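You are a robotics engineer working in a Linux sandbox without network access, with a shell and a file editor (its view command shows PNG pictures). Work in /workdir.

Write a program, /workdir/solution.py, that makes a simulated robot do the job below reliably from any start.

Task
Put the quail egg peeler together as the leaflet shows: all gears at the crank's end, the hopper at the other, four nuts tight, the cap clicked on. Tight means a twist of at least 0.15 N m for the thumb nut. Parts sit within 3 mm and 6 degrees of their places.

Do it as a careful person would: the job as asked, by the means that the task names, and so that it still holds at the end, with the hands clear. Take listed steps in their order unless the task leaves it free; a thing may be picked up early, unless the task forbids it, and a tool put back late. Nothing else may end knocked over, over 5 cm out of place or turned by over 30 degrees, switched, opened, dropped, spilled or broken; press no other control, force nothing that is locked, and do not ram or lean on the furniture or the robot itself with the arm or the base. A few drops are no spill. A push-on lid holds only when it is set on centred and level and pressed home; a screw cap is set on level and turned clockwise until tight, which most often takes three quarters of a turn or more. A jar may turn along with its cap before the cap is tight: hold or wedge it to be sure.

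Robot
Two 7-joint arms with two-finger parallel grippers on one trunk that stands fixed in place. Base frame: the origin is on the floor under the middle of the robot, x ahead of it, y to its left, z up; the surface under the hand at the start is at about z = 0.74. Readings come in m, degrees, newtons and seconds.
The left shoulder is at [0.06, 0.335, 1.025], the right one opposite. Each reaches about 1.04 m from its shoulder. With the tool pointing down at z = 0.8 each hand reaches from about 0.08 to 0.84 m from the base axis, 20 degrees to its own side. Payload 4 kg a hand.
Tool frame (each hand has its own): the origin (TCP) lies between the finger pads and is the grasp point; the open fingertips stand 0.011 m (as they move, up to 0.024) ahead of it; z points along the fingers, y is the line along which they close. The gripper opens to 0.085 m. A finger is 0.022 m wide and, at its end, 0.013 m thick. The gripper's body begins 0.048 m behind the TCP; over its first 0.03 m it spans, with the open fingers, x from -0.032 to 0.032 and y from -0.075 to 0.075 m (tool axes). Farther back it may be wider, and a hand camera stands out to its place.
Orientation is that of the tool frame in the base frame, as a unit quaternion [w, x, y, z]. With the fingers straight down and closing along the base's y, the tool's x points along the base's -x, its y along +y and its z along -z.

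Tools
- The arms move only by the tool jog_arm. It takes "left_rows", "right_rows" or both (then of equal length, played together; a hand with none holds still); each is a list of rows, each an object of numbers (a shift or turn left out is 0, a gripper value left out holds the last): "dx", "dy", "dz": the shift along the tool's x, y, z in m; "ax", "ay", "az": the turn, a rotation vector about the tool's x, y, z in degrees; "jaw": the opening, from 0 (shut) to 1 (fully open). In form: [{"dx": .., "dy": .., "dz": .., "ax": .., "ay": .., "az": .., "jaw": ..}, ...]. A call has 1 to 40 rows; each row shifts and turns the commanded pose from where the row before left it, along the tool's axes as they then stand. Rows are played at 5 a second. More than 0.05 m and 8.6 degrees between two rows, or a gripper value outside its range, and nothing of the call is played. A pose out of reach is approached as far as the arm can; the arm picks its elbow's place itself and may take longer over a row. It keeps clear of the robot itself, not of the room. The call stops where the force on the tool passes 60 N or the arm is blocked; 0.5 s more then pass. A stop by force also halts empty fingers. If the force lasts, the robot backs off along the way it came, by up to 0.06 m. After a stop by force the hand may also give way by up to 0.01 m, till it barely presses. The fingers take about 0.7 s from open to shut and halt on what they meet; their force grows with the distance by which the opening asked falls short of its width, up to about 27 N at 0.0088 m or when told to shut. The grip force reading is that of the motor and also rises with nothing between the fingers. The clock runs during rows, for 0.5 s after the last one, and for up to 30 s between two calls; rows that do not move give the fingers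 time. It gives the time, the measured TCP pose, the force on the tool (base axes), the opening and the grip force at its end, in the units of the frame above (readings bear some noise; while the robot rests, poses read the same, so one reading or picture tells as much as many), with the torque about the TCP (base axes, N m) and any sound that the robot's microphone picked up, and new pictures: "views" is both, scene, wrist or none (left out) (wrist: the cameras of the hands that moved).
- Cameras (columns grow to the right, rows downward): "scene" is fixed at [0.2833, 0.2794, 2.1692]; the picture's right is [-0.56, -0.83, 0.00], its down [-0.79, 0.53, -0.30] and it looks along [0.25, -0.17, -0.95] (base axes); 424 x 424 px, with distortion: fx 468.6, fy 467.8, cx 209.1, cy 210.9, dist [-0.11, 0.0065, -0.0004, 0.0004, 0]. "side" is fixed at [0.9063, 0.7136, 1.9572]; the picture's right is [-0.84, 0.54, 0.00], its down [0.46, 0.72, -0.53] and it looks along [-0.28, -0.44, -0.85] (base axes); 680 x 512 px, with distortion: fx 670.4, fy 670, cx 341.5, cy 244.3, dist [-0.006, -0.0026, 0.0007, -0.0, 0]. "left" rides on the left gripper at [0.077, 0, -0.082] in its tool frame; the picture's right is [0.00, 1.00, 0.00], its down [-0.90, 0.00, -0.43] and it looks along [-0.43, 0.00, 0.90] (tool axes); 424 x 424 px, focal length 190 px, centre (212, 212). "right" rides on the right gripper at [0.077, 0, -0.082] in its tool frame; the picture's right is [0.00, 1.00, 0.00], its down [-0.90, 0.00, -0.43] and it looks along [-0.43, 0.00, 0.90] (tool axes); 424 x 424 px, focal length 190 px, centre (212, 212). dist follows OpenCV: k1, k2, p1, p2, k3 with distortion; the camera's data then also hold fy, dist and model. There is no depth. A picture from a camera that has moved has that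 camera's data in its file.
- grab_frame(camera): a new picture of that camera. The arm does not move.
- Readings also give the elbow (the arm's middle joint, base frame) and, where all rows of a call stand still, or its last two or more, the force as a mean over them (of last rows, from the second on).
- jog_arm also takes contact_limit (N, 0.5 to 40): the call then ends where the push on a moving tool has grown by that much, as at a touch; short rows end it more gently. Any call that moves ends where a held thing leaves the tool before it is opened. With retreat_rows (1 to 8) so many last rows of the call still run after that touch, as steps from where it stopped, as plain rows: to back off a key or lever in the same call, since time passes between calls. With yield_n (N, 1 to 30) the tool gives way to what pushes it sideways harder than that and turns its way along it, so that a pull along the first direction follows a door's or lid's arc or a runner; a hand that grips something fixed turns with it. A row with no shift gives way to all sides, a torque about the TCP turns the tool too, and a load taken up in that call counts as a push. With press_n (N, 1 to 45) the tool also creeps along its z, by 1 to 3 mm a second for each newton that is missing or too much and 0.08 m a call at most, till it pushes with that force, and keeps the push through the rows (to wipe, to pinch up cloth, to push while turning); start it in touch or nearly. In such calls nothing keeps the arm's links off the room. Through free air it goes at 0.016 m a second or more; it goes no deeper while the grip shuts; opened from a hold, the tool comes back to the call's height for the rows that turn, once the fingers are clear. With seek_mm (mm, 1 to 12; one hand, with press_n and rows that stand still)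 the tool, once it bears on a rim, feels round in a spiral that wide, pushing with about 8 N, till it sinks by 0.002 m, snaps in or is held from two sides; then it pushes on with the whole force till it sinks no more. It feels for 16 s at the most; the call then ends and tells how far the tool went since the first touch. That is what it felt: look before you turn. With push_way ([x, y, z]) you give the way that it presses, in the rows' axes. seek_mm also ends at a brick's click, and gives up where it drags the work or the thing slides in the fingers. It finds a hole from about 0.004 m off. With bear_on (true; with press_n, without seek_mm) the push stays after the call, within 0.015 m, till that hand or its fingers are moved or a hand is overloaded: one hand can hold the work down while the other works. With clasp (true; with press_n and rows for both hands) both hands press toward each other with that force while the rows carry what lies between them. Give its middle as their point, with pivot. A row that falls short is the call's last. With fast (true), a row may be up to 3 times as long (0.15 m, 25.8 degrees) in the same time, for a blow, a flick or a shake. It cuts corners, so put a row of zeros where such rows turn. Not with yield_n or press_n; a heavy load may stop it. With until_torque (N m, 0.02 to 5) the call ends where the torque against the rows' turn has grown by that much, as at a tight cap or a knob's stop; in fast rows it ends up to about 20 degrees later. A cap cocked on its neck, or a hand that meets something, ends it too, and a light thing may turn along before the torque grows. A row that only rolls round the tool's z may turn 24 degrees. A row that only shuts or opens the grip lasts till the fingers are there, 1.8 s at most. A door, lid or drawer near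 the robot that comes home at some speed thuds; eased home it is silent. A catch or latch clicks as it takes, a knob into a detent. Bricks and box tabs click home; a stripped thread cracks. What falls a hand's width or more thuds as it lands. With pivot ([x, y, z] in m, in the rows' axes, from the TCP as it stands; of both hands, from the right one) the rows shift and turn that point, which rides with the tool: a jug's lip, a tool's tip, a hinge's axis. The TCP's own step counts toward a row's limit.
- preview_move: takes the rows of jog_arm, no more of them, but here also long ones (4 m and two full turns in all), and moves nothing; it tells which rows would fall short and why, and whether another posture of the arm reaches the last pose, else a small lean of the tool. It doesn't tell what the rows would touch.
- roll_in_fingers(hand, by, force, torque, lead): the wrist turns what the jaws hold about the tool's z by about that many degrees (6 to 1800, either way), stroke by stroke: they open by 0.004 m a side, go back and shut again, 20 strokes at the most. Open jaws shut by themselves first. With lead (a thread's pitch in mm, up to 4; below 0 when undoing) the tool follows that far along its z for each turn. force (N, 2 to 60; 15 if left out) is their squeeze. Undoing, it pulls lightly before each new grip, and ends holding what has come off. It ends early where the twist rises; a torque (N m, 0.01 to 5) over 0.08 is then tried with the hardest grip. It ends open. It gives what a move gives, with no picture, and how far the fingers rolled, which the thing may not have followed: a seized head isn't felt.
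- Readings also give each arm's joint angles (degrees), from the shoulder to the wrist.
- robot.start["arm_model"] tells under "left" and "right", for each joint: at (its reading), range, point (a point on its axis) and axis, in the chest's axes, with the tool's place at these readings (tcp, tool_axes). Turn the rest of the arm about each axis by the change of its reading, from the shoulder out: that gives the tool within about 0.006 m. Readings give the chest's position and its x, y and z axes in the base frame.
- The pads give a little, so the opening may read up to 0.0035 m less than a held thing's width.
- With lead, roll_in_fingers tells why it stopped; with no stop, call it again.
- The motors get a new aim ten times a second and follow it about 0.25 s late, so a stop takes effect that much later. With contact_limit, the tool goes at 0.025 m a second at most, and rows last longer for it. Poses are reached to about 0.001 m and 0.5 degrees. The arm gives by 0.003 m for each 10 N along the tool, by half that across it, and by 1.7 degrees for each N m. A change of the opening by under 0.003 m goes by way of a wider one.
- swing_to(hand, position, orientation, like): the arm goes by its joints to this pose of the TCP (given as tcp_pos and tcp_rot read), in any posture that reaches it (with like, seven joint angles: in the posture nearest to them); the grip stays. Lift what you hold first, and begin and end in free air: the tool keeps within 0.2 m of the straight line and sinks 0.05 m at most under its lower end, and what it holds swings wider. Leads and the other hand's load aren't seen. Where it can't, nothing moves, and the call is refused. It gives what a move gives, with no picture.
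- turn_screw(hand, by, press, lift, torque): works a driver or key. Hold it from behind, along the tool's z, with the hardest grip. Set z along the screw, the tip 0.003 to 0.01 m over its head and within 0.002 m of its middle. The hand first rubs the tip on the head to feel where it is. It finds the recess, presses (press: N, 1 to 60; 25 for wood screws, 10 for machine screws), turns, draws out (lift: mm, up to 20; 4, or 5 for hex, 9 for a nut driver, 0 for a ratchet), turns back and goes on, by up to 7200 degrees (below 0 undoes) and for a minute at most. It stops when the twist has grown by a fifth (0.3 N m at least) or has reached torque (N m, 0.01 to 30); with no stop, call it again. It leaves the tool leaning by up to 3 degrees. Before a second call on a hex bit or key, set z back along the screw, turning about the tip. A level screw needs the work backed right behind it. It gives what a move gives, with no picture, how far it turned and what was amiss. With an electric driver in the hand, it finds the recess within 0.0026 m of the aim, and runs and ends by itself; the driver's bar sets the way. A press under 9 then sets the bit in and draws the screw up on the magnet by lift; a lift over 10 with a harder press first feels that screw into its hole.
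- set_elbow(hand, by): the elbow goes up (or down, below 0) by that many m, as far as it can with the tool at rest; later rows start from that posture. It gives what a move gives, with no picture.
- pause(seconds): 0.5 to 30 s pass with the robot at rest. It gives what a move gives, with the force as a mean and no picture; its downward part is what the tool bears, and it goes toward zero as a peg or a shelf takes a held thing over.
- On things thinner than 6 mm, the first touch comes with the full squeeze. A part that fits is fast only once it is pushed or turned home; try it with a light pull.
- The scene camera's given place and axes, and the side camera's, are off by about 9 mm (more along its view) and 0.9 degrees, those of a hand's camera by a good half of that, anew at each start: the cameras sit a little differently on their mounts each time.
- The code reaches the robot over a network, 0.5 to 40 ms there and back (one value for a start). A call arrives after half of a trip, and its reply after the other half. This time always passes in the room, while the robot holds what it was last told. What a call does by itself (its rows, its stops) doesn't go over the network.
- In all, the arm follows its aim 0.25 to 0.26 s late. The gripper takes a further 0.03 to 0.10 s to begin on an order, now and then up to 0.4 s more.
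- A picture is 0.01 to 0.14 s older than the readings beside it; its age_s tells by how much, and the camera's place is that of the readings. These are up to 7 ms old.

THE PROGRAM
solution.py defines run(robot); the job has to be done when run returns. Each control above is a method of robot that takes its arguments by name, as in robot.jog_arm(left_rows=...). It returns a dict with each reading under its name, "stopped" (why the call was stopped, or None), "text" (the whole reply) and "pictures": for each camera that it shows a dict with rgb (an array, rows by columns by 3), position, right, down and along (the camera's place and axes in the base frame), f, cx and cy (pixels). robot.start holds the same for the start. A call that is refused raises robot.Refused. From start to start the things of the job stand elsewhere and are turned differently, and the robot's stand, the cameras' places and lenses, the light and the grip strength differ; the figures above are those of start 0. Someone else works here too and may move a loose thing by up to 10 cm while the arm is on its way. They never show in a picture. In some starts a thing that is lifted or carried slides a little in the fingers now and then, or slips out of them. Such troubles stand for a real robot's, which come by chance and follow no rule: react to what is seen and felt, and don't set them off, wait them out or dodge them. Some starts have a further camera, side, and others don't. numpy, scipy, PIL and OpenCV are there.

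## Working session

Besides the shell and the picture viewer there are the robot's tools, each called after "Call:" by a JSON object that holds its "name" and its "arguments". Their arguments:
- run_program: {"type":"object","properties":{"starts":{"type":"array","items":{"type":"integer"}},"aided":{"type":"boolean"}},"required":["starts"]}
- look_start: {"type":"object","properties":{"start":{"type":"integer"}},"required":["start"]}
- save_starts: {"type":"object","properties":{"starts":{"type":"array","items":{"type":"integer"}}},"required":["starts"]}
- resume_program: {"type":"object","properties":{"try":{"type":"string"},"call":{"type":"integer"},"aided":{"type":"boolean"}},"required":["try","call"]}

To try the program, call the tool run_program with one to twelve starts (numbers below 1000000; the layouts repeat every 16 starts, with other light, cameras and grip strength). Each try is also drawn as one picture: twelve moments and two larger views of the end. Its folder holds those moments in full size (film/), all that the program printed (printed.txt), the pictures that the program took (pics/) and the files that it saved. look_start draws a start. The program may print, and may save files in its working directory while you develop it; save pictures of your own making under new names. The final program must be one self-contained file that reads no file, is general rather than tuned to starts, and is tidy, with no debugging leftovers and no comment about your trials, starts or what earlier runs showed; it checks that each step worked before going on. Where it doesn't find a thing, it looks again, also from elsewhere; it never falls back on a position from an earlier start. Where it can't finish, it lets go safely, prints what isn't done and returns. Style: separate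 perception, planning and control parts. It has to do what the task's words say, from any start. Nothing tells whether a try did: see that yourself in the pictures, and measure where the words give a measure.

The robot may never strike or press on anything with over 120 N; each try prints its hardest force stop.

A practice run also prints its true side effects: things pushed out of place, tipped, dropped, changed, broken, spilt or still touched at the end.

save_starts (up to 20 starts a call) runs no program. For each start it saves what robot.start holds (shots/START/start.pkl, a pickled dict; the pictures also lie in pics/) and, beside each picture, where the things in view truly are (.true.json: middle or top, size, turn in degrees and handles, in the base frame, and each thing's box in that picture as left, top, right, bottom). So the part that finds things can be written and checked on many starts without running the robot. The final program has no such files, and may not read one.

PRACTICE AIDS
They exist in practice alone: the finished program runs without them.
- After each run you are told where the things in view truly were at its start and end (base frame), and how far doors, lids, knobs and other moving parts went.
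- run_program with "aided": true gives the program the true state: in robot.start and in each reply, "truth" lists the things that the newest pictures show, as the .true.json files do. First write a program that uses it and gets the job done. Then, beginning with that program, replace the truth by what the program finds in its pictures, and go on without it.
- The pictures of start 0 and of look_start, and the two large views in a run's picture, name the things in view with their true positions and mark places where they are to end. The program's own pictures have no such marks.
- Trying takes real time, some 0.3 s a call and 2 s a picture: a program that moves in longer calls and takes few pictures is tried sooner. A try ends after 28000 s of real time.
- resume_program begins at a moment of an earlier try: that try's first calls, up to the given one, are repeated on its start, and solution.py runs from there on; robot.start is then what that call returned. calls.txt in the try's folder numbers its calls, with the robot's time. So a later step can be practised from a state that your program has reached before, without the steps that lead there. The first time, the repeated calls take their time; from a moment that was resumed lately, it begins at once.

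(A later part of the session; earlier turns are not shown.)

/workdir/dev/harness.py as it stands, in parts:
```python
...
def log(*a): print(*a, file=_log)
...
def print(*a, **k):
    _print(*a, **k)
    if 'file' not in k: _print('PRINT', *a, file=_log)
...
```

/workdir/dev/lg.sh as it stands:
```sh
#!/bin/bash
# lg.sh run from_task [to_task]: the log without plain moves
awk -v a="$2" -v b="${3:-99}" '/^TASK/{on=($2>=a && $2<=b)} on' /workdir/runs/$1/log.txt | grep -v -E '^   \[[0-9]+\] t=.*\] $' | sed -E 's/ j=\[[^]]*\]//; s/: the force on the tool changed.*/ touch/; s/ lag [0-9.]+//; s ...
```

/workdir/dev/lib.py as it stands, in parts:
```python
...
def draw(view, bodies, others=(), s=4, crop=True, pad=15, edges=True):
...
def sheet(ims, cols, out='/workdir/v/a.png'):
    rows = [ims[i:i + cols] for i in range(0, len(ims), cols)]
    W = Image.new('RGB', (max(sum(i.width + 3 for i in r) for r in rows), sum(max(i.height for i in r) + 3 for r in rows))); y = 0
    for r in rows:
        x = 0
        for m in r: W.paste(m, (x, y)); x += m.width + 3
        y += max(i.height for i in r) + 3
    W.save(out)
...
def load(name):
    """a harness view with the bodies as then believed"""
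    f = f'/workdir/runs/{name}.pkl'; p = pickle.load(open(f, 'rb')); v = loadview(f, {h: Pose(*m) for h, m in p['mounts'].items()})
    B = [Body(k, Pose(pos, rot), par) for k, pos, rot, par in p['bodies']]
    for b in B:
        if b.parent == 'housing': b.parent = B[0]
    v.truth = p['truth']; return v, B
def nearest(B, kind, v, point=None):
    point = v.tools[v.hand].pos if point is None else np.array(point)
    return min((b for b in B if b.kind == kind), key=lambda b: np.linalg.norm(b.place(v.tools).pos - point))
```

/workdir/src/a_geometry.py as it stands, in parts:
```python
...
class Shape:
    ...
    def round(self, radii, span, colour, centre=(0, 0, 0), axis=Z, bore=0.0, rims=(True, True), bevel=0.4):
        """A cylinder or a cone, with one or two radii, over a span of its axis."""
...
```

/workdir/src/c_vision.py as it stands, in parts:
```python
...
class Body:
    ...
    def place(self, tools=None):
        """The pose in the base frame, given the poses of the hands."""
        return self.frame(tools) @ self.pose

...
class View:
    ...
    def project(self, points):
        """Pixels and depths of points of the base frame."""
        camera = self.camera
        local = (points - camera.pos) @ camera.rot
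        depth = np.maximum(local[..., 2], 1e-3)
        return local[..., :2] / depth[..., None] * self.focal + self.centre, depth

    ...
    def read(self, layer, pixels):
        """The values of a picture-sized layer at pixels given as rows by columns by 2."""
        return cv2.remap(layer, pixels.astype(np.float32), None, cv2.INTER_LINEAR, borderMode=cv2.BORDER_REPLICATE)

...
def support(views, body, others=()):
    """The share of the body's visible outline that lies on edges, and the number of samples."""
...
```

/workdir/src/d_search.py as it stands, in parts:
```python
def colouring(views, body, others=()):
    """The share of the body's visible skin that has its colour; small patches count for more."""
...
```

```bash
cd /workdir && W=170 dev/lg.sh 019_start34 24 26 | grep -v -E 'watch_housing True' | head -90
```

```text
TASK 24 fitting the gear (14,) after call 318 t=621 wall 17:09:14
  assignment [643.7,331.0,748.0] yaw -5.4 tilt [0,0] left cost 0.0 grip [0,0,55.0] tilt 0 skew 0
   [320] picture v089
  refit gear 0.75 n=81 [644.1,331.3,747.9] yaw -5.4 tilt [0,0] moved [0.3,0.3,-0.1] [0,0,0] true-fit [-1.1,-0.3,0.1] yaw 101.0 tilt 0
  refine gear 0.76 [644.1,331.3,748.0] yaw -5.4 tilt [0,0] true-fit [-1.1,-0.3,0] yaw 101.0 tilt 0
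  feel: False off [-1.1,0.3,0] 
PRINT While fitting the gear: the fingers did not close on the gear as planned.
  assignment [644.1,331.3,748.0] yaw -5.4 tilt [0,0] left cost 0.0 grip [0,0,55.0] tilt 0 skew 0
   [328] picture v090
  refit gear 0.12 n=81 [645.4,333.2,748.0] yaw -5.4 tilt [0,0] moved [1.3,1.9,0] [0,0,0] true-fit [45.6,19.8,0] yaw 100.0 tilt 0
  refine gear 0.12 [646.4,333.6,748.0] yaw -5.4 tilt [0,0] true-fit [44.6,19.4,0] yaw 100.0 tilt 0
PRINT While fitting the gear: the gear is not where it was.
   [330] picture v091
   [332] picture v092
  search gear
     0.83 [691.8,353.1,744.9] yaw 1.5 tilt [0.7,0.5] true-fit [-1.0,0.2,3.1] yaw 100.0 tilt 0
     0.42 [644.9,225.9,747.7] yaw -0.1 tilt [-1.1,2.3] true-fit [45.2,126.6,0.4] yaw 100.0 tilt 0
  refit gear 0.84 n=162 [691.8,353.1,744.9] yaw 1.5 tilt [0.7,0.5] moved [0,0,0] [0,0,0] true-fit [-1.0,0.3,3.1] yaw 100.0 tilt 0
  refine gear 0.77 [691.5,352.5,748.0] yaw 3.3 tilt [0,0] true-fit [-0.5,0.5,0] yaw 100.0 tilt 0
  assignment [691.5,352.5,748.0] yaw 3.3 tilt [0,0] left cost 0.1 grip [0,0,55.0] tilt 0 skew 0
   [334] picture v093
  refit gear 0.77 n=81 [691.8,352.3,748.0] yaw 3.3 tilt [0,0] moved [0.3,-0.2,0] [0,0,0] true-fit [-0.8,0.7,0] yaw 100.0 tilt 0
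  refine gear 0.77 [691.8,352.3,748.0] yaw 3.3 tilt [0,0] true-fit [-0.8,0.7,0] yaw 100.0 tilt 0
  feel: False off [0.5,-1.2,-0.8] 
   [342] picture v094
  refit gear 0.65 n=46 in hand moved [-0.3,-0.4,0.2] [0,-0.2,0] true-fit [0,-0.3,0.3] yaw 78.0 tilt 0
   [344] picture v095
  refit gear 0.70 n=48 in hand moved [-0.2,-0.2,0.2] [0,-0.2,0] true-fit [-0.6,-0.3,0.3] yaw 78.0 tilt 0
  feel: False off [-0.5,0.6,2.9] [123.7,0.5,59.9] yaw -45.3 tilt [-0.2,0.1]
   [350] picture v096
  refit gear 0.70 n=76 [123.9,0.7,59.9] yaw -45.0 tilt [-0.1,-0.1] moved [0.2,0.2,-0.1] [-0.1,-0.1,0] true-fit [-1.0,-0.2,0.5] yaw 78.0 tilt 0
TASK 25 fitting the crank (15,) after call 350 t=670 wall 17:09:59
  assignment [475.3,520.9,748.0] yaw -84.0 tilt [0,0] left cost 1.2 grip [0,0,27.0] tilt 0 skew 0
   [352] picture v097
  refit crank 0.87 n=89 [474.6,520.9,747.9] yaw -83.9 tilt [0,0] moved [-0.7,0,-0.1] [0,0,0.1] true-fit [-0.3,-0.1,0.1] yaw -84.0 tilt 0
  refine crank 0.87 [474.7,520.9,748.0] yaw -83.8 tilt [0,0] true-fit [-0.3,-0.1,0] yaw -84.0 tilt 0
  feel: False off [0.3,0,-0.3] 
   [359] picture v098
  refit crank 0.62 n=71 in hand moved [1.3,1.2,-0.2] [0.1,0,0.4] true-fit [-1.6,-0.3,-0.5] yaw 26.0 tilt 0
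   [362] picture v099
  refit crank 0.68 n=72 in hand moved [-0.4,0.1,0.4] [0,0.1,0.1] true-fit [-0.6,0.3,0.6] yaw 27.0 tilt 0
   [365] t=695.9 10 l [680.6,174.2,897.4] w=20.8 F=[-1.4,0,1.2] Tz=0.01 stopped in row 5 (left hand) touch
  feel: True off [0.9,-0.2,25.7] [124.8,-0.5,130.7] yaw -0.1 tilt [0.2,0]
   [366] t=700.2 2 l [679.8,174.6,874.8] w=20.8 F=[-0.4,-0.2,1.2] Tz=0.0 the left tool went since the first touch: [-0.0014,0.0005,-0.023] | stopped in row 2 (left hand):
   [369] picture v100
  refit crank 0.74 n=89 [125.5,0.7,108.3] yaw 0.1 tilt [0,0.4] moved [1.4,0.6,0.1] [0,0.4,0.1] true-fit [-1.6,-0.2,-0.5] yaw 27.0 tilt 5
TASK 26 fitting the cap (16,) after call 369 t=703 wall 17:10:37
  assignment [561.9,341.0,748.0] yaw -0.4 tilt [0,0] left cost 0.9 grip [0,0,27.0] tilt 0 skew 0
   [371] picture v101
  refit cap 0.81 n=32 [562.4,340.9,748.0] yaw -0.4 tilt [0,0] moved [0.5,0,0] [0,0,0] 
  refine cap 0.80 [562.4,341.0,748.0] yaw -0.4 tilt [0,0] 
  feel: False off [-0.8,-0.3,-2.3] 
   [378] picture v102
  refit cap 0.62 n=28 in hand moved [-0.3,0.2,-0.5] [0.2,27.6,-0.2] 
   [381] picture v103
  refit cap 0.57 n=30 in hand moved [-0.4,0.1,-0.1] [0,0,0] 
   [382] t=723.7 7 l [683.5,181.7,897.9] w=18.0 F=[0.4,0.5,0.6] Tz=0.02 stopped in row 4 (left hand) touch
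  feel: True off [0.5,0.8,16.6] [124.8,0.5,135.6] yaw 0.1 tilt [0,0]
   [383] t=727.6 2 l [682.9,184.7,888.6] w=18.0 F=[0.8,0.4,0.7] Tz=0.0 the left tool went since the first touch: [-0.0002,0.0026,-0.0086] | stopped in row 2 (left hand): 
   [386] picture v104
  refit cap 0.56 n=29 in hand moved [-0.4,0,-0.1] [0,0,0] 
   [388] t=734.2 7 l [683.4,183.0,897.2] w=18.0 F=[0.1,1.1,0.8] Tz=-0.02 stopped in row 4 (left hand) touch
  feel: True off [0.3,1.7,16.1] [125.0,1.3,135.2] yaw 0.1 tilt [-0.1,0.1]
   [389] t=738.2 2 l [683.3,184.7,888.8] w=18.0 F=[-1.3,0.8,0.2] Tz=0.0 the left tool went since the first touch: [-0.0004,0.0019,-0.0082] | stopped in row 2 (left hand):
   [392] picture v105
  refit cap 0.60 n=30 in hand moved [0.6,0,0] [0,0,0] 
   [395] t=745.6 7 l [683.4,182.8,897.1] w=18.0 F=[-0.2,-0.3,0.6] Tz=0.0 stopped in row 4 (left hand) touch
  feel: True off [0.2,0.9,15.8] [125.3,1.5,134.8] yaw -0.2 tilt [-0.1,0.2]
   [396] t=752.0 2 l [683.0,184.5,888.7] w=18.0 F=[-1.3,0.2,0.5] Tz=0.04 the left tool went since the first touch: [-0.0003,0.0021,-0.0083] | stopped in row 2 (left hand)
   [399] picture v106
  refit cap 0.57 n=29 in hand moved [-0.4,0,-0.1] [0,0,0] 
   [402] t=759.5 7 l [682.8,179.8,898.2] w=18.0 F=[-0.6,0.3,1.6] Tz=-0.01 stopped in row 4 (left hand) touch
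  feel: True off [0,-0.2,17.2] [123.0,-1.1,136.2] yaw 0.1 tilt [-0.1,0.1]
   [403] t=766.8 2 l [683.6,184.9,888.5] w=18.0 F=[-0.4,0.3,0.7] Tz=-0.02 the left tool went since the first touch: [0.0008,0.0053,-0.0093] | stopped in row 2 (left hand)
   [406] picture v107
  refit cap 0.56 n=29 in hand moved [0.5,0,0.1] [0,0,0] 
   [409] t=774.4 7 l [682.2,180.7,898.2] w=18.0 F=[0.2,0.2,1.1] Tz=0.02 stopped in row 5 (left hand) touch
  feel: True off [0.3,-0.4,16.9] [123.2,0.3,135.9] yaw -0.3 tilt [-0.1,0.1]
   [410] t=784.1 2 l [678.6,169.9,886.9] w=18.0 F=[-0.4,-0.6,1.7] Tz=0.0 the left tool went since the first touch: [-0.0033,-0.011,-0.0109] | stopped in row 2 (left hand)
   [413] picture v108
  refit cap 0.66 n=29 in hand moved [-0.5,0.1,-0.1] [0.1,-10.9,-0.3] 
   [414] t=789.9 7 l [684.1,179.5,894.7] w=18.0 F=[-1.0,0.3,1.7] Tz=0.01 stopped in row 5 (left hand) touch
  feel: True off [0,2.2,12.6] [124.1,-0.9,132.1] yaw -7.7 tilt [-3.3,4.5]
   [415] t=793.1 2 l [682.7,180.5,887.2] w=18.0 F=[0.3,0.5,2.4] Tz=0.0 the left tool went since the first touch: [-0.0014,0.0007,-0.0071] | stopped in row 2 (left hand): 
   [422] picture v109
  refit cap 0.81 n=31 [123.0,-0.5,122.4] yaw -15.0 tilt [0,0] moved [-0.4,-1.1,0.4] [0,0,0] 
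PRINT While fitting the cap: the cap does not sit in its place.
  assignment [680.5,173.1,861.8] yaw 12.2 tilt [0,0.1] left cost 0.7 grip [0,0,27.0] tilt 0 skew 0
   [424] picture v110
  refit cap 0.80 n=37 [680.8,173.8,861.8] yaw 12.2 tilt [0,0.1] moved [0.2,0.7,0] [0,0,0] 
```

```bash
cd /workdir && for s in 34 35 43; do echo == $s; grep -n -E 'heard' runs/019_start$s/log.txt | sed -E 's/ j=\[[^]]*\]//' | cut -c1-60,200-330 | head -12; done; awk '/^TASK 26/,/^TASK 27/' runs/019_start34/log.txt | grep -E '^   \[(41[4-9]|42[0-9]|43[0-9])' | sed -E 's/ j=\[[^]]*\]//' | cut -c1-330; W=150 dev/lg.sh 019_start43 26 26 | grep -v -E 'watch_housing True' | head -40
```

```text
== 34
919:   [492] t=941.7 2 l [674.1, 165.4, 891.8] w=17.5 F=[-0.nk and bears again, or is held from two sides; the commanded pose is now the measured one
940:   [506] t=961.0 5 l [680.7, 172.3, 919.6] w=18.0 F=[0.1
971:   [526] t=1005.7 2 l [681.4, 178.2, 888.4] w=18.0 F=[-3it sank and bears again, or is held from two sides; the commanded pose is now the measured one
991:   [539] t=1023.4 5 l [682.2, 175.7, 918.0] w=17.7 F=[-0
1003:   [546] t=1036.3 2 l [682.1, 176.9, 887.8] w=17.7 F=[-: it sank and bears again, or is held from two sides; the commanded pose is now the measured one
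1024:   [560] t=1054.4 5 l [681.1, 174.9, 918.7] w=17.8 F=[-
1033:   [565] t=1060.8 7 l [680.6, 174.7, 890.1] w=17.8 F=[-ose now lies on the row's line, as far along as the tool got
== 35
== 43
690:   [356] t=722.7 2 l [442.6, 145.7, 887.8] w=17.4 F=[0.3 and bears again, or is held from two sides; the commanded pose is now the measured one
711:   [370] t=741.2 5 l [446.6, 150.6, 922.1] w=17.6 F=[0.0
724:   [378] t=750.8 5 l [444.8, 150.9, 891.2] w=17.6 F=[-4.
   [414] t=789.9 7 l [684.1, 179.5, 894.7] w=18.0 F=[-1.0, 0.3, 1.7] Tz=0.01 stopped in row 5 (left hand): the force on the tool changed by as much as was asked; the commanded pose now lies on the row's line, as far along as the tool got
   [415] t=793.1 2 l [682.7, 180.5, 887.2] w=18.0 F=[0.3, 0.5, 2.4] Tz=0.0 the left tool went since the first touch: [-0.0014, 0.0007, -0.0071] | stopped in row 2 (left hand): it sank and bears again, or is held from two sides; the commanded pose is now the measured one
   [416] t=794.6 5 l [682.8, 180.5, 886.9] w=18.0 F=[-0.3, 1.4, 3.8] Tz=-0.01 
   [417] t=796.2 5 l [683.0, 180.5, 886.8] w=18.0 F=[-2.4, 0.9, 8.7] Tz=0.0 
   [418] t=797.7 5 l [682.8, 180.5, 886.6] w=18.0 F=[-1.9, 2.1, 13.2] Tz=-0.02 
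   [419] t=799.2 5 l [682.6, 180.6, 887.3] w=18.0 F=[0.0, 0.6, 4.0] Tz=0.0 
   [420] t=800.6 1 l [682.4, 180.4, 887.1] w=26.2 F=[0.4, -0.6, 0.0] Tz=0.03 
   [421] t=802.6 7 l [688.1, 193.2, 951.0] w=26.2 F=[-0.6, -0.1, 0.2] Tz=0.02 
   [422] picture v109 lag 1.9
   [423] t=805.1 6 l [682.7, 174.3, 954.6] w=32.0 F=[-0.4, 0.8, 0.3] Tz=0.0 
   [424] picture v110 lag 1.9
   [425] t=806.6 4 l [680.7, 173.6, 913.8] w=32.0 F=[0.8, 0.2, -0.9] Tz=-0.01 
   [426] t=808.8 8 l [679.6, 174.5, 890.0] w=32.0 F=[0.1, 0.0, 0.5] Tz=0.02 
   [427] t=809.7 1 l [679.7, 174.5, 890.1] w=17.5 F=[0.3, -0.6, 0.0] Tz=0.03 
   [428] t=811.2 5 l [679.0, 174.6, 920.0] w=17.5 F=[-1.0, -0.2, -0.4] Tz=-0.01 
   [429] t=812.5 3 l [680.8, 172.5, 927.6] w=17.5 F=[0.1, -0.3, 0.3] Tz=-0.01 
   [430] picture v111 lag 2.0
   [431] t=814.6 5 l [683.6, 181.5, 904.6] w=17.5 F=[-0.8, 0.5, -0.8] Tz=0.0 
   [432] picture v112 lag 1.9
   [433] t=817.0 7 l [683.2, 181.6, 898.3] w=17.5 F=[0.4, 0.8, 0.4] Tz=-0.02 stopped in row 5 (left hand): the force on the tool changed by as much as was asked; the commanded pose now lies on the row's line, as far along as the tool got
   [434] t=820.1 2 l [682.9, 183.2, 889.6] w=17.5 F=[0.7, 1.8, 1.1] Tz=0.03 the left tool went since the first touch: [-0.0004, 0.0016, -0.0083] | stopped in row 2 (left hand): it sank and bears again, or is held from two sides; the commanded pose is now the measured one
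   [435] t=821.2 3 l [683.6, 181.0, 904.5] w=17.5 F=[0.7, 0.4, -0.7] Tz=0.02 
   [436] t=823.4 7 l [684.1, 181.3, 903.8] w=17.5 F=[-0.4, 0.2, -1.2] Tz=0.01 
   [437] picture v113 lag 1.9
   [438] t=825.2 2 l [682.8, 181.0, 904.9] w=17.5 F=[0.5, 0.4, -0.2] Tz=-0.02 
   [439] t=826.7 7 l [682.8, 181.6, 898.4] w=17.5 F=[0.4, 1.1, 0.6] Tz=-0.04 stopped in row 5 (left hand): the force on the tool changed by as much as was asked; the commanded pose now lies on the row's line, as far along as the tool got
TASK 26 fitting the cap (16,) after call 305 t=614 wall 17:09:51
  assignment [540.5,312.4,748.0] yaw -1.9 tilt [0,0] left cost 0.7 grip [0,0,27.0] tilt 0 skew 0
   [307] picture v086
  refit cap 0.83 n=34 [541.1,312.4,748.0] yaw -1.9 tilt [0,0] moved [0.6,0,0] [0,0,0] 
  refine cap 0.82 [541.1,312.4,748.0] yaw -1.9 tilt [0,0] 
  feel: False off [0.1,-0.7,-0.8] 
   [314] picture v087
  refit cap 0.35 n=29 in hand moved [-0.4,-0.2,-1.0] [0.1,25.9,0] 
PRINT While fitting the cap: there is no place to put the cap down.
   [316] picture v088
  refit cap 0.57 n=29 in hand moved [-0.5,-0.1,-0.3] [0,0,0] 
   [318] picture v089
   [320] picture v090
  refit housing 0.70 n=256 [560.5,104.1,739.7] yaw 158.1 tilt [0,0.1] moved [-0.3,0.8,-0.1] [0,0,0.7] true-fit [-0.6,0.3,0.3] yaw 158.0 tilt 0
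  watch_housing False [ 0.74 28.  ] [560.5,104.1,739.7] yaw 158.1 tilt [0,0.1] true-fit [-0.6,0.3,0.3] yaw 158.0 tilt 0
   [324] t=654.3 7 l [438.8,146.5,898.5] w=17.4 F=[-0.6,0.8,0.5] Tz=-0.02 stopped in row 4 (left hand) touch
  feel: True off [0.7,-0.7,16.4] [123.1,0.3,135.5] yaw 45.1 tilt [-0.2,-0.1]
   [325] t=661.4 2 l [434.9,146.1,887.9] w=17.4 F=[1.3,-0.2,1.8] Tz=-0.01 the left tool went since the first touch: [-0.0043,-0.0008,-0.0103] | stoppe
   [328] picture v091
  refit cap 0.36 n=26 in hand moved [-10.3,0,-1.8] [0,-0.7,0.2] 
PRINT While fitting the cap: there is no place to put the cap down.
   [330] picture v092
  refit cap 0.65 n=27 in hand moved [10.5,0,0.9] [0.2,-4.7,-0.1] 
   [332] picture v093
  refit cap 0.62 n=27 in hand moved [-0.4,0,-0.1] [0,-0.1,0] 
   [334] t=678.3 7 l [441.5,144.9,897.3] w=17.4 F=[-0.9,-0.1,1.6] Tz=-0.01 stopped in row 4 (left hand) touch
  feel: True off [0,-0.6,15.3] [123.9,0.5,134.3] yaw 75.0 tilt [-0.2,-0.1]
   [335] t=681.7 2 l [440.0,143.7,888.9] w=17.4 F=[-0.8,-1.5,2.8] Tz=0.01 the left tool went since the first touch: [-0.0013,-0.0014,-0.0081] | stoppe
   [338] picture v094
  refit cap 0.46 n=27 in hand moved [0.2,0,-0.1] [0,-0.1,0] 
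PRINT While fitting the cap: there is no place to put the cap down.
   [340] picture v095
  refit cap 0.63 n=27 in hand moved [0,0,-0.1] [0,-0.1,0] 
   [342] picture v096
  refit cap 0.67 n=27 in hand moved [0.1,0,0] [0,-0.1,0] 
   [344] t=697.3 7 l [441.1,145.5,897.3] w=17.4 F=[-0.8,-1.3,0.6] Tz=-0.02 stopped in row 4 (left hand) touch
  feel: True off [-0.6,-0.3,15.2] [124.5,0.6,134.1] yaw 74.8 tilt [0.4,-0.1]
   [345] t=700.7 2 l [439.9,143.5,889.0] w=17.4 F=[0.6,-1.5,2.4] Tz=0.0 the left tool went since the first touch: [-0.0013,-0.0018,-0.0081] | stopped 
   [348] picture v097
  refit cap 0.58 n=27 in hand moved [-0.2,0,0] [0,-0.1,0] 
```

```bash
cd /workdir && W=170 dev/lg.sh 019_start35 22 22 | grep -v -E 'picture' | head -64;  W=150 dev/lg.sh 019_start35 26 26 | grep -v -E 'watch_housing True' | head -36
```

```text
TASK 22 fitting the hood (12,) after call 277 t=568 wall 17:09:34
  assignment [662.2,444.4,748.0] yaw 86.3 tilt [0,0] left cost 2.7 grip [-40.0,0,76.0] tilt 0 skew 0
  refit hood 0.76 n=181 [662.6,442.5,748.6] yaw 86.1 tilt [0,0] moved [0.4,-1.9,0.6] [0,0,-0.1] true-fit [0.4,0.5,-0.6] yaw 85.0 tilt 0
  refine hood 0.71 [662.6,442.3,748.0] yaw 86.1 tilt [0,0] true-fit [0.4,0.7,0] yaw 85.0 tilt 0
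  feel: False off [0.2,-0.4,-0.8] 
  refit hood 0.84 n=141 in hand moved [3.1,0.6,-2.1] [0.1,-0.8,-0.4] true-fit [2.0,0.3,-2.0] yaw -88.0 tilt 0
  watch_housing True [  0.85 164.2 ] [536.7,84.4,738.5] yaw -88.5 tilt [-0.2,0] true-fit [0.9,0.4,1.5] yaw -89.0 tilt 0
  refit hood 0.80 n=140 in hand moved [0.1,-0.2,-0.1] [0.1,0.1,0] true-fit [2.3,-0.1,-3.0] yaw -89.0 tilt 1
  watch_housing True [  0.8 304. ] [536.1,84.7,738.6] yaw -88.3 tilt [-0.2,0] true-fit [1.5,0.1,1.3] yaw -89.0 tilt 0
   [290] t=596.9 13 l [538.9,124.7,870.4] w=44.5 F=[-0.1,-0.7,-1.6] Tz=-0.02 stopped in row 10 (left hand) touch
  feel: True off [0.2,-0.6,13.5] [0.7,-0.4,58.5] yaw -0.3 tilt [-0.3,0]
   [291] t=614.5 2 l [536.2,125.0,863.6] w=44.5 F=[2.6,-0.6,6.4] Tz=-0.09 the left tool went since the first touch: [-0.0024,0,-0.0009]
  refit hood 0.80 n=143 in hand moved [-0.4,0.1,0.2] [-0.1,-1.0,0.2] true-fit [2.7,-0.2,-2.4] yaw -89.0 tilt 1
  watch_housing True [  0.84 148.8 ] [535.7,83.9,738.7] yaw -88.3 tilt [-0.2,0] true-fit [1.8,0.9,1.3] yaw -89.0 tilt 0
   [297] t=625.0 14 l [538.1,125.3,863.5] w=44.5 F=[0.3,1.3,1.8] Tz=-0.02 stopped in row 14 (left hand) touch
  feel: True off [-0.4,0.7,6.7] [-0.7,0.2,51.7] yaw 0.1 tilt [0.4,0]
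   [298] t=642.1 2 l [535.9,122.1,862.8] w=44.5 F=[3.7,6.0,4.6] Tz=-0.45 the left tool went since the first touch: [-0.002,-0.0029,-0.0008]
  refit hood 0.63 n=147 in hand moved [-1.4,0.1,-1.1] [0,-0.7,-0.4] true-fit [2.8,-0.2,-3.3] yaw -88.0 tilt 1
  watch_housing True [  0.83 121.2 ] [535.9,84.0,738.7] yaw -88.3 tilt [-0.2,0] true-fit [1.7,0.8,1.3] yaw -89.0 tilt 0
   [304] t=652.3 13 l [536.9,122.9,863.1] w=44.5 F=[0,0,-2.0] Tz=-0.01 stopped in row 12 (left hand) touch
  feel: True off [-0.1,-1.1,7.4] [1.4,-1.0,52.4] yaw 0.3 tilt [0.1,0]
   [305] t=668.4 2 l [537.9,127.6,862.4] w=44.5 F=[-0.7,-0.3,0.1] Tz=-0.09 the left tool went since the first touch: [0.0003,0.005,-0.0004] | stopped in row 2 (left hand)
  refit hood 0.83 n=146 in hand moved [0,-0.1,-0.6] [0.2,-0.4,0] true-fit [2.8,0.3,-2.7] yaw -89.0 tilt 0
  watch_housing True [  0.84 128.8 ] [535.7,83.8,738.7] yaw -88.2 tilt [-0.2,0] true-fit [1.9,1.0,1.2] yaw -89.0 tilt 0
   [310] t=676.8 13 l [537.8,124.7,862.4] w=44.5 F=[-0.9,-0.8,-0.6] Tz=-0.01 stopped in row 13 (left hand) touch
  feel: True off [-1.4,0.2,7.3] [-0.5,0,52.3] yaw -0.1 tilt [0.2,0]
   [311] t=693.9 2 l [536.7,128.1,862.0] w=44.5 F=[-3.7,0.8,9.5] Tz=-0.58 the left tool went since the first touch: [-0.0013,0.0036,-0.0002]
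  refit hood 0.86 n=145 in hand moved [1.1,0,0.3] [-0.1,0.3,0.4] true-fit [2.9,-0.1,-2.9] yaw -89.0 tilt 1
  watch_housing True [  0.87 124.8 ] [535.7,83.9,738.7] yaw -88.3 tilt [-0.2,0] true-fit [1.8,0.9,1.2] yaw -89.0 tilt 0
   [316] t=702.6 14 l [538.6,123.1,863.3] w=44.5 F=[-0.7,0.2,-0.6] Tz=-0.04 stopped in row 13 (left hand) touch
  feel: True off [-0.4,-0.3,7.9] [1.3,0,52.8] yaw 0.2 tilt [0,0.2]
   [317] t=719.8 2 l [538.0,122.8,862.1] w=44.5 F=[0.9,-1.2,6.1] Tz=-0.68 the left tool went since the first touch: [-0.0008,-0.0003,-0.0002]
  refit hood 0.83 n=150 in hand moved [0.9,0.2,-0.2] [-0.1,0,0.3] true-fit [1.8,0,-2.7] yaw -89.0 tilt 1
  watch_housing True [  0.88 116.8 ] [535.8,84.0,738.8] yaw -88.3 tilt [-0.2,0] true-fit [1.8,0.8,1.2] yaw -89.0 tilt 0
   [322] t=728.2 14 l [539.9,125.7,862.6] w=44.5 F=[0.2,-0.3,0.5] Tz=-0.01 stopped in row 13 (left hand) touch
  feel: True off [0.8,-0.2,7.5] [-0.8,0.5,52.5] yaw -0.2 tilt [0.1,-0.1]
   [323] t=742.5 2 l [540.2,128.0,862.6] w=44.5 F=[-1.4,-0.1,0.3] Tz=0.0 the left tool went since the first touch: [0.0004,0.0023,0.0004] | stopped in row 2 (left hand): 
   [326] t=753.5 8 l [559.7,424.6,822.8] w=44.5 F=[0.3,1.2,0.4] Tz=-0.03 stopped in row 6 (left hand) touch
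  feel: True off [0.5,0.2,10.7] [-333.3,74.5,13.6] yaw 88.1 tilt [0.1,0]
PRINT While fitting the hood: the hood does not go into its place.
  assignment [600.0,420.0,748.0] yaw 0.0 tilt [0,0] left cost 1.0 grip [-40.0,0,76.0] tilt 0 skew 0
  refit hood 0.76 n=181 [597.9,422.0,748.3] yaw -0.1 tilt [0,0] moved [-2.1,2.0,0.3] [0,0,-0.1] true-fit [2.1,1.0,-0.3] yaw -1.0 tilt 0
  refine hood 0.75 [597.8,422.0,748.0] yaw -0.1 tilt [0,0] true-fit [2.2,1.0,0] yaw -1.0 tilt 0
  feel: False off [-0.5,-0.6,-1.2] 
  refit hood 0.82 n=141 in hand moved [1.9,0.6,-2.1] [0.1,-0.8,-0.5] true-fit [2.0,0.1,-2.1] yaw -88.0 tilt 0
  watch_housing True [  0.84 165.8 ] [536.7,84.6,738.9] yaw -88.5 tilt [-0.2,0] true-fit [0.9,0.2,1.1] yaw -89.0 tilt 0
  refit hood 0.83 n=141 in hand moved [0.1,-0.2,-0.5] [0.1,0,0] true-fit [2.5,-0.1,-2.5] yaw -89.0 tilt 0
  watch_housing True [  0.82 338.6 ] [536.1,84.9,739.0] yaw -88.4 tilt [-0.2,0] true-fit [1.5,0,0.9] yaw -89.0 tilt 0
   [340] t=776.5 14 l [536.5,124.3,863.6] w=44.5 F=[-0.1,1.0,0.1] Tz=-0.05 stopped in row 14 (left hand) touch
  feel: True off [-1.0,-0.9,6.9] [1.0,-1.0,52.0] yaw -0.2 tilt [0.1,-0.1]
   [341] t=793.6 2 l [535.6,123.9,862.2] w=44.5 F=[-0.6,-0.8,5.2] Tz=0.28 the left tool went since the first touch: [-0.0013,-0.0001,-0.001]
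  refit hood 0.81 n=142 in hand moved [0,0.6,-0.2] [-0.3,1.0,-0.1] true-fit [2.3,0.2,-2.7] yaw -89.0 tilt 2
  watch_housing True [  0.85 141.  ] [535.8,83.8,739.1] yaw -88.3 tilt [-0.2,0] true-fit [1.8,1.0,0.9] yaw -89.0 tilt 0
   [346] t=802.1 13 l [536.0,124.0,863.0] w=44.5 F=[0.5,0.4,-1.5] Tz=0.0 stopped in row 13 (left hand) touch
  feel: True off [-0.8,0.4,6.4] [-0.2,-0.2,51.6] yaw 0.0 tilt [0.5,-0.2]
   [347] t=819.2 2 l [535.3,127.7,861.8] w=44.5 F=[-8.1,1.2,12.5] Tz=-0.46 the left tool went since the first touch: [-0.0011,0.0041,-0.0006]
  watch_housing True [  0.85 176.  ] [535.7,84.7,739.3] yaw -88.3 tilt [-0.2,0] true-fit [1.9,0.1,0.7] yaw -89.0 tilt 0
  refit hood 0.82 n=180 [-2.9,0.6,49.4] yaw 0.1 tilt [0.6,0] moved [1.3,0.6,1.4] [0.6,0,0.1] true-fit [1.2,0.1,-0.7] yaw -89.0 tilt 0
  watch_housing True [  0.72 129.2 ] [535.7,86.3,739.4] yaw -87.7 tilt [-0.2,0] true-fit [1.7,-1.5,0.6] yaw -89.0 tilt 0
  refit hood 0.53 n=285 [-2.4,0.7,49.2] yaw -0.8 tilt [0.2,-0.1] moved [0.5,0.3,-0.2] [-0.4,-0.1,-0.9] true-fit [0.8,-1.0,-0.6] yaw -89.0 tilt 0
PRINT While fitting the hood: the hood does not sit in its place.
  assignment [536.3,88.9,788.6] yaw -88.5 tilt [-0.3,-0.2] left cost 0.7 grip [-40.0,0,76.0] tilt 0 skew 0
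  refit hood 0.68 n=143 [537.7,86.7,788.9] yaw -87.7 tilt [-0.3,-0.2] moved [1.4,-2.1,0.2] [0,0,0.8] true-fit [-0.5,1.1,-0.9] yaw -89.0 tilt 0
  refine hood 0.75 [538.2,87.0,790.5] yaw -88.0 tilt [0,0] true-fit [-1.2,1.0,-2.5] yaw -89.0 tilt 0
TASK 26 fitting the cap (16,) after call 496 t=1176 wall 17:24:08
  assignment [525.6,282.7,748.0] yaw -1.6 tilt [0,0] left cost 1.8 grip [0,0,27.0] tilt 0 skew 0
   [498] picture v135
  refit cap 0.85 n=32 [523.7,283.6,748.0] yaw -1.6 tilt [0,0] moved [-1.9,0.9,0] [0,0,0] 
  refine cap 0.86 [523.7,283.6,748.0] yaw -1.6 tilt [0,0] 
  feel: False off [0.4,0.8,0.4] 
   [504] picture v136
  refit cap 0.64 n=24 in hand moved [-2.4,0,7.1] [-0.1,2.6,0.1] 
   [506] picture v137
  refit cap 0.57 n=25 in hand moved [-0.2,0,0] [0,0,0] 
   [509] t=1198.8 7 l [535.5,-42.8,899.5] w=17.8 F=[0,-0.2,1.2] Tz=0.0 stopped in row 7 (left hand) touch
  feel: True off [-0.5,-0.5,5.3] [124.5,-0.6,124.2] yaw 45.0 tilt [-0.1,0]
   [516] picture v138
  refit cap 0.30 n=32 [126.0,-1.7,121.7] yaw 45.0 tilt [0,0] moved [1.6,-1.1,-0.3] [0,0,0] 
   [518] picture v139
   [520] picture v140
  refit cap 0.24 n=63 [125.7,-3.2,121.7] yaw 45.0 tilt [0,0] moved [-0.3,-1.5,0] [0,0,0] 
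PRINT While fitting the cap: the cap does not sit in its place.
  assignment [535.0,-41.1,862.2] yaw -43.3 tilt [-0.1,0] left cost 2.1 grip [0,0,27.0] tilt 0 skew 0
   [522] picture v141
  refit cap 0.33 n=28 [534.8,-41.3,862.2] yaw -43.3 tilt [-0.1,0] moved [-0.3,-0.2,0] [0,0,0] 
  refine cap 0.34 [534.9,-41.3,862.4] yaw -43.3 tilt [0,0] 
PRINT While fitting the cap: the cap is not where it was.
   [524] picture v142
   [526] picture v143
  search cap
     0.71 [500.3,-75.5,747.3] yaw 0.0 tilt [0.1,-0.2] 
     0.49 [412.8,-420.3,754.3] yaw -0.1 tilt [-0.3,0.1] 
  refit cap 0.79 n=71 [506.4,-73.7,750.9] yaw -6.9 tilt [14.8,-44.6] moved [0.2,-0.1,0.8] [14.5,-44.5,0.4] 
  refine cap 0.74 [506.6,-73.6,754.4] yaw -6.9 tilt [14.8,-44.6] 
  assignment [506.6,-73.6,754.4] yaw -6.9 tilt [14.8,-44.6] left cost 5.1 grip [7.0,2.0,30.0] tilt 20 skew 0
   [528] picture v144
  refit cap 0.78 n=39 [499.9,-74.2,751.0] yaw 0.5 tilt [-2.0,1.1] moved [-0.5,1.6,-0.7] [-16.7,45.7,-0.6] 
  refine cap 0.76 [503.0,-73.1,748.4] yaw 0.5 tilt [-2.0,1.1] 
  assignment [503.0,-73.1,748.4] yaw 0.5 tilt [-2.0,1.1] left cost 4.6 grip [-7.0,-4.0,30.0] tilt 20 skew 0
   [530] picture v145
```

```bash
cd /workdir && cat > /tmp/t.py <<'EOF'
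exec(open('dev/lib.py').read())
ims=[];raw=[]
for n in ('019_start37/v086','019_start37/v087','019_start34/v102','019_start43/v087','019_start43/v089','019_start35/v136'):
    v,B=load(n)
    b=nearest(B,'cap',v)
    p=v.project(b.place(v.tools)(b.shape.middle))[0].astype(int)
    crop=(p[0]-36,p[1]-36,p[0]+36,p[1]+36)
    print(n, round(float(support([v],b,B)[0]),2), round(float(colouring([v],b,B)),2))
    ims.append(draw(v,[b],B,s=4,crop=crop)); raw.append(draw(v,[b],B,s=4,crop=crop,edges=False))
sheet(raw+ims,6)
EOF
python /tmp/t.py
```

```text
019_start37/v086 0.6 0.86
019_start37/v087 0.88 0.83
019_start34/v102 0.58 0.83
019_start43/v087 0.57 0.1
019_start43/v089 0.54 0.75
019_start35/v136 0.61 0.9
```

View /workdir/v/a.png

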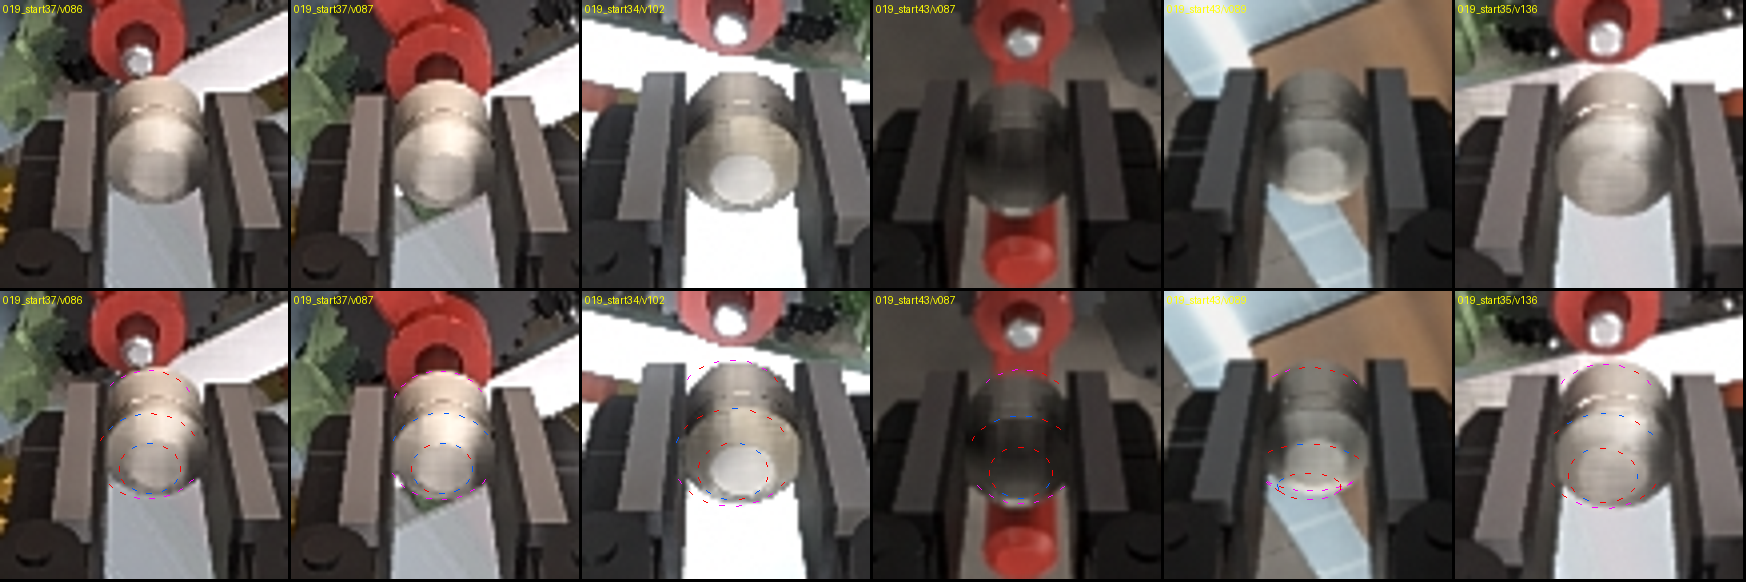

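```bash
cd /workdir && python - <<'EOF'
import re,glob,numpy as np
for f in sorted(glob.glob('runs/01[89]_*/log.txt')):
    n=0
    for l in open(f):
        if l.startswith('TASK'): task=l.split()[1]
        m=re.match(r'  refit (\w+) ([\d.]+) n=(\d+) in hand moved (\[.*?\]) (\[.*?\])(.*)',l)
        if m:
            n+=1
            d=np.array(eval(m[4]));r=np.array(eval(m[5]))
            if m[1]!='cap' and (np.linalg.norm(d)>2.8 or np.linalg.norm(r)>2.5 or float(m[2])<0.6): print(f.split('/')[1],task,m[1],m[2],d,r,m[6][:60])
        if 'left the' in l: print(f,l[:200])
    print(f,n)
EOF
W=150 dev/lg.sh 019_start34 10 21 | grep -v -E 'watch_housing True|picture' | grep -B7 -A14 PRINT | head -70
```

```text
018_start22 18 nut 0.42 [-0.4 -0.1  0.1] [0.  0.1 0. ]  true-fit [0.1, -0.2, 3.9] yaw -126.0 tilt 50 0.4s
018_start22 18 nut 0.47 [ 1.7 -0.   1.7] [ 0.  17.5 -0. ]  true-fit [-1.1, -1.6, 4.9] yaw -127.0 tilt 49 0.5s
runs/018_start22/log.txt 24
018_start24 4 plate 0.70 [ 2.   0.1 -2.8] [0.1 6.7 0.3]  true-fit [0.2, -0.2, -0.6] yaw -122.0 tilt 7 0.5s
018_start24 16 nut 0.58 [-1.5  0.8  1.3] [0.4 0.9 0.5]  true-fit [-145.3, 94.2, -73.7] yaw -68.0 tilt 0 0.4s
runs/018_start24/log.txt 25
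018_start29 10 nut 0.54 [-0.3  0.1 -0.3] [ 0. -0. -0.]  true-fit [-1.3, -0.5, -0.4] yaw -164.0 tilt 1 0.5s
018_start29 12 nut 0.83 [ 0.3  0.1 -1.9] [  0.1 -12.1   0. ]  true-fit [-25.1, 135.1, -75.5] yaw 114.0 tilt 0 0.1s
018_start29 18 nut 0.84 [-3.3  0.2  6.4] [-0.1 -0.5  0. ]  true-fit [0.6, -0.6, 1.8] yaw -109.0 tilt 0 0.3s
runs/018_start29/log.txt 32
runs/018_start32/log.txt 0
runs/019_start33/log.txt 0
runs/019_start34/log.txt 55
019_start35 8 bar 0.75 [2.6 0.5 1.8] [0.1 1.1 0.1]  true-fit [-3.4, 0.8, 6.9] yaw 0.0 tilt 13 0.7s
019_start35 12 nut 0.83 [-1.5 -0.1  4.4] [-0.1  2.5  0. ]  true-fit [-1.5, 0.7, -2.1] yaw 47.0 tilt 0 0.1s
019_start35 16 nut 0.63 [-0.8  0.7  0.2] [ 0.3 -3.2  0.1]  true-fit [0.9, 0.2, 0.1] yaw -120.0 tilt 1 0.8s
019_start35 18 nut 0.84 [-0.6  0.8 -1.4] [ 0.4 -3.1  0.2]  true-fit [1.2, 0.1, -1.6] yaw 37.0 tilt 0 0.1s
019_start35 22 hood 0.84 [ 3.1  0.6 -2.1] [ 0.1 -0.8 -0.4]  true-fit [2.0, 0.3, -2.0] yaw -88.0 tilt 0 0.2s
019_start35 22 hood 0.82 [ 1.9  0.6 -2.1] [ 0.1 -0.8 -0.5]  true-fit [2.0, 0.1, -2.1] yaw -88.0 tilt 0 0.1s
019_start35 22 hood 0.83 [ 1.3  0.2 -1.2] [-0.4  3.1  0.8]  true-fit [-1.8, 1.1, -2.4] yaw -90.0 tilt 4 0.2s
019_start35 23 hopper 0.72 [ 1.5  1.1 -2.2] [ 0.9 -0.9  0.1]  true-fit [1.7, 1.6, -2.1] yaw -102.0 tilt 1 0.8s
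runs/019_start35/log.txt 53
019_start36 8 bar 0.30 [ 0.2 -0.3  0.3] [-0.   0.1  0.1]  true-fit [0.1, -0.6, 0.3] yaw 14.0 tilt 0 0.7s
019_start36 8 bar 0.29 [-0.1  0.   0.1] [ 0.  -0.   0.1]  true-fit [0.7, -0.6, 0.3] yaw 14.0 tilt 0 0.7s
019_start36 8 bar 0.30 [0.1 0.  0.1] [0.  0.1 0.1]  true-fit [0.6, -0.5, 0.1] yaw 14.0 tilt 1 0.8s
019_start36 8 bar 0.29 [-0.1 -0.1 -0. ] [-0.  -0.  -0.1]  true-fit [0.5, -0.6, 0.6] yaw 14.0 tilt 0 0.8s
019_start36 8 bar 0.30 [ 0.2 -0.1 -0.1] [-0.  -0.  -0.1]  true-fit [0.3, -0.4, 0.1] yaw 14.0 tilt 0 0.6s
019_start36 8 bar 0.30 [-0.2 -0.   0. ] [-0.  -0.   0.1]  true-fit [0.6, -0.7, 0.4] yaw 14.0 tilt 0 0.6s
019_start36 8 bar 0.30 [ 0.2  0.1 -0. ] [ 0.  -0.1 -0. ]  true-fit [-0.3, -0.2, 0.7] yaw 14.0 tilt 0 1.6s
019_start36 8 bar 0.30 [-0.  0.  0.] [-0. -0. -0.]  true-fit [-0.3, -0.2, 0.8] yaw 14.0 tilt 0 0.4s
runs/019_start36/log.txt 20
019_start37 3 plate 0.62 [ 1.5 -0.  -3.9] [ 0.3  6.4 -0.3]  true-fit [-1.1, 0.1, -0.8] yaw -171.0 tilt 6 1.0s
runs/019_start37/log.txt 35
runs/019_start39/log.txt 14
runs/019_start42/log.txt 0
019_start43 7 worm 0.53 [-0.4  0.2 -0.9] [ 0.  -0.7 -0.2]  true-fit [0.4, 0.6, -0.8] yaw 158.0 tilt 11 1.0s
019_start43 7 worm 0.58 [ 0.1 -0.1 -0.1] [ 0.  -0.  -0.2]  true-fit [0.2, -0.4, -1.0] yaw 158.0 tilt 12 1.1s
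019_start43 12 nut 0.69 [ 1.1 -0.  -0.6] [-0.  19.8  0. ]  true-fit [-50.6, -126.1, -70.2] yaw -66.0 tilt 0 0.6s
019_start43 16 nut 0.59 [-0.7 -0.1  0. ] [-0. -0. -0.]  true-fit [0.1, 0.0, 0.8] yaw -60.0 tilt 3 0.7s
019_start43 18 nut 0.82 [-1.3  0.3  0.8] [ 0.2 -5.4 -0.4]  true-fit [0.2, 1.0, 0.7] yaw -119.0 tilt 3 0.8s
runs/019_start43/log.txt 44
  feel: True off [-0.1,0.8,10.4] [85.2,-67.3,97.4] yaw -0.1 tilt [-0.1,0.2]
   [219] t=439.1 2 l [676.1,97.0,856.8] w=23.0 F=[-0.4,-0.1,0.8] Tz=-0.03 the left tool went since the first touch: [-0.0002,0.0002,-0.0008] | stopped
  refit nut 0.87 n=41 [85.4,-68.1,90.2] yaw 0.0 tilt [0,0] moved [0.7,-0.9,0.2] [0,0,0] true-fit [-1.8,0.2,0.9] yaw -78.0 tilt 0
TASK 16 fitting the nut (10,) after call 222 t=442 wall 17:06:12
  assignment [559.5,415.6,748.0] yaw 0.4 tilt [0,0] left cost 0.2 grip [0,0,27.0] tilt 0 skew 0
  refit nut 0.09 n=40 [560.0,415.7,748.0] yaw 0.4 tilt [0,0] moved [0.5,0.1,0] [0,0,0] true-fit [116.0,-319.7,82.0] yaw -78.0 tilt 0
  refine nut 0.08 [559.9,416.2,748.0] yaw 0.4 tilt [0,0] true-fit [116.1,-320.2,82.0] yaw -78.0 tilt 0
PRINT While fitting the nut: the nut is not where it was.
  search nut
     0.48 [770.5,574.4,748.6] yaw -0.0 tilt [0,-0.2] true-fit [-94.5,-478.4,81.4] yaw -78.0 tilt 0
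     0.00 [765.0,550.5,748.0] yaw 0.0 tilt [0,0] true-fit [-89.0,-454.5,82.0] yaw -78.0 tilt 0
  refit nut 0.48 n=6 [770.7,574.5,748.6] yaw -0.0 tilt [0,-0.2] moved [0.2,0,0] [0,0,0] true-fit [-94.7,-478.5,81.4] yaw -78.0 tilt 0
  refine nut 0.48 [770.8,574.5,748.6] yaw -0.0 tilt [0,0] true-fit [-94.8,-478.5,81.4] yaw -78.0 tilt 0
  search nut
     0.45 [783.0,571.8,746.6] yaw 0.0 tilt [-0.2,-0.1] true-fit [-107.0,-475.8,83.4] yaw -78.0 tilt 0
     0.43 [452.7,83.7,748.0] yaw -0.0 tilt [0,0.1] true-fit [-6.7,-88.7,-8.0] yaw -128.0 tilt 0
  refit nut 0.47 n=6 [782.0,571.8,746.6] yaw 0.0 tilt [-0.2,-0.1] moved [-0.9,0.1,0] [0,0,0] true-fit [-106.0,-475.8,83.4] yaw -78.0 tilt 0
  refine nut 0.47 [781.7,571.9,746.5] yaw 0.0 tilt [0,0] true-fit [-105.7,-475.9,83.5] yaw -78.0 tilt 0
  refit nut 0.44 n=4 [452.8,83.6,748.0] yaw -0.0 tilt [0,0.1] moved [0.1,-0.1,0] [0,0,0] true-fit [-6.8,-88.6,-8.0] yaw -128.0 tilt 0
  refine nut 0.44 [452.8,83.6,748.0] yaw -0.0 tilt [0,0] true-fit [-6.8,-88.6,-8.0] yaw -128.0 tilt 0
  search nut
     0.43 [896.7,549.5,747.8] yaw 0.1 tilt [0.3,0.5] true-fit [-220.8,-453.5,82.2] yaw -78.0 tilt 0
--
  refit nut 0.59 n=47 [625.7,-288.2,748.0] yaw -0.2 tilt [-0.4,0.4] moved [0.2,-0.1,0] [0,0,0] true-fit [-138.7,181.2,0] yaw -90.0 tilt 0
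  refine nut 0.57 [625.6,-288.2,748.0] yaw -0.2 tilt [0,0] true-fit [-138.6,181.2,0] yaw -90.0 tilt 0
  refit nut 0.62 n=41 [513.1,-263.3,745.8] yaw 2.5 tilt [13.0,8.8] moved [-1.7,1.5,-0.6] [13.7,8.5,1.5] true-fit [-27.1,157.9,2.4] yaw -90.0 tilt 0
  refine nut 0.64 [515.3,-256.8,749.6] yaw 2.5 tilt [13.0,8.8] true-fit [-29.3,151.3,-1.4] yaw -90.0 tilt 0
  assignment [515.3,-256.8,749.6] yaw 2.5 tilt [13.0,8.8] right cost 2.7 grip [-2.0,3.0,29.0] tilt 10 skew 0
  refit nut 0.33 n=48 [518.6,-252.0,757.0] yaw 2.0 tilt [103.3,2.6] moved [2.4,-0.5,-1.0] [89.8,-1.2,-8.8] true-fit [-31.8,151.8,-0.4] yaw -90.0 tilt 
  refine nut 0.33 [517.9,-250.8,754.5] yaw 2.0 tilt [103.3,2.6] true-fit [-31.1,150.6,2.1] yaw -90.0 tilt 0
PRINT While fitting the nut: the nut is not where it was.
  search nut
     0.90 [448.4,-13.5,747.0] yaw 0.0 tilt [-1.6,-0.5] true-fit [-2.3,8.3,-7.0] yaw -128.0 tilt 0
     0.57 [866.2,-336.8,748.0] yaw -0.0 tilt [0.1,0.1] true-fit [-379.3,229.8,0] yaw -90.0 tilt 0
  refit nut 0.91 n=45 [448.5,-13.6,746.9] yaw 0.0 tilt [-2.9,-1.0] moved [0,0.1,-0.1] [-1.4,-0.5,0] true-fit [-2.3,8.2,-6.9] yaw -128.0 tilt 0
  refine nut 0.89 [448.2,-12.8,746.8] yaw 0.0 tilt [0,0] true-fit [-2.2,7.8,-6.8] yaw -128.0 tilt 0
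  assignment [448.2,-12.8,746.8] yaw 0.0 tilt [0,0] right cost 0.0 grip [0,0,27.0] tilt 0 skew 0
  refit nut 0.88 n=40 [444.6,-3.8,744.4] yaw 5.8 tilt [0,-0.7] moved [-3.6,9.0,-2.3] [0,-0.7,5.8] true-fit [1.4,-1.2,-4.4] yaw -128.0 tilt 0
  refine nut 0.90 [445.9,-5.1,740.0] yaw 5.8 tilt [0,0] true-fit [0.1,0.1,0] yaw -128.0 tilt 0
  assignment [445.9,-5.1,740.0] yaw 5.8 tilt [0,0] right cost 0.2 grip [0,0,27.0] tilt 0 skew 0
  refit nut 0.90 n=41 [445.7,-5.5,740.0] yaw 5.8 tilt [0,0] moved [-0.2,-0.4,0] [0,0,0] true-fit [0.3,0.5,0] yaw -128.0 tilt 0
  refine nut 0.90 [445.7,-5.5,740.0] yaw 5.8 tilt [0,0] true-fit [0.3,0.5,0] yaw -128.0 tilt 0
  feel: False off [-0.9,-0.1,1.3] 
  refit nut 0.86 n=31 in hand moved [-0.4,-0.1,-0.1] [0,0,0] true-fit [-0.3,-0.1,-0.5] yaw -122.0 tilt 0
  refit nut 0.78 n=29 in hand moved [0.1,-0.1,-0.2] [0,0,0] true-fit [-0.4,-0.1,-0.6] yaw -122.0 tilt 0
```

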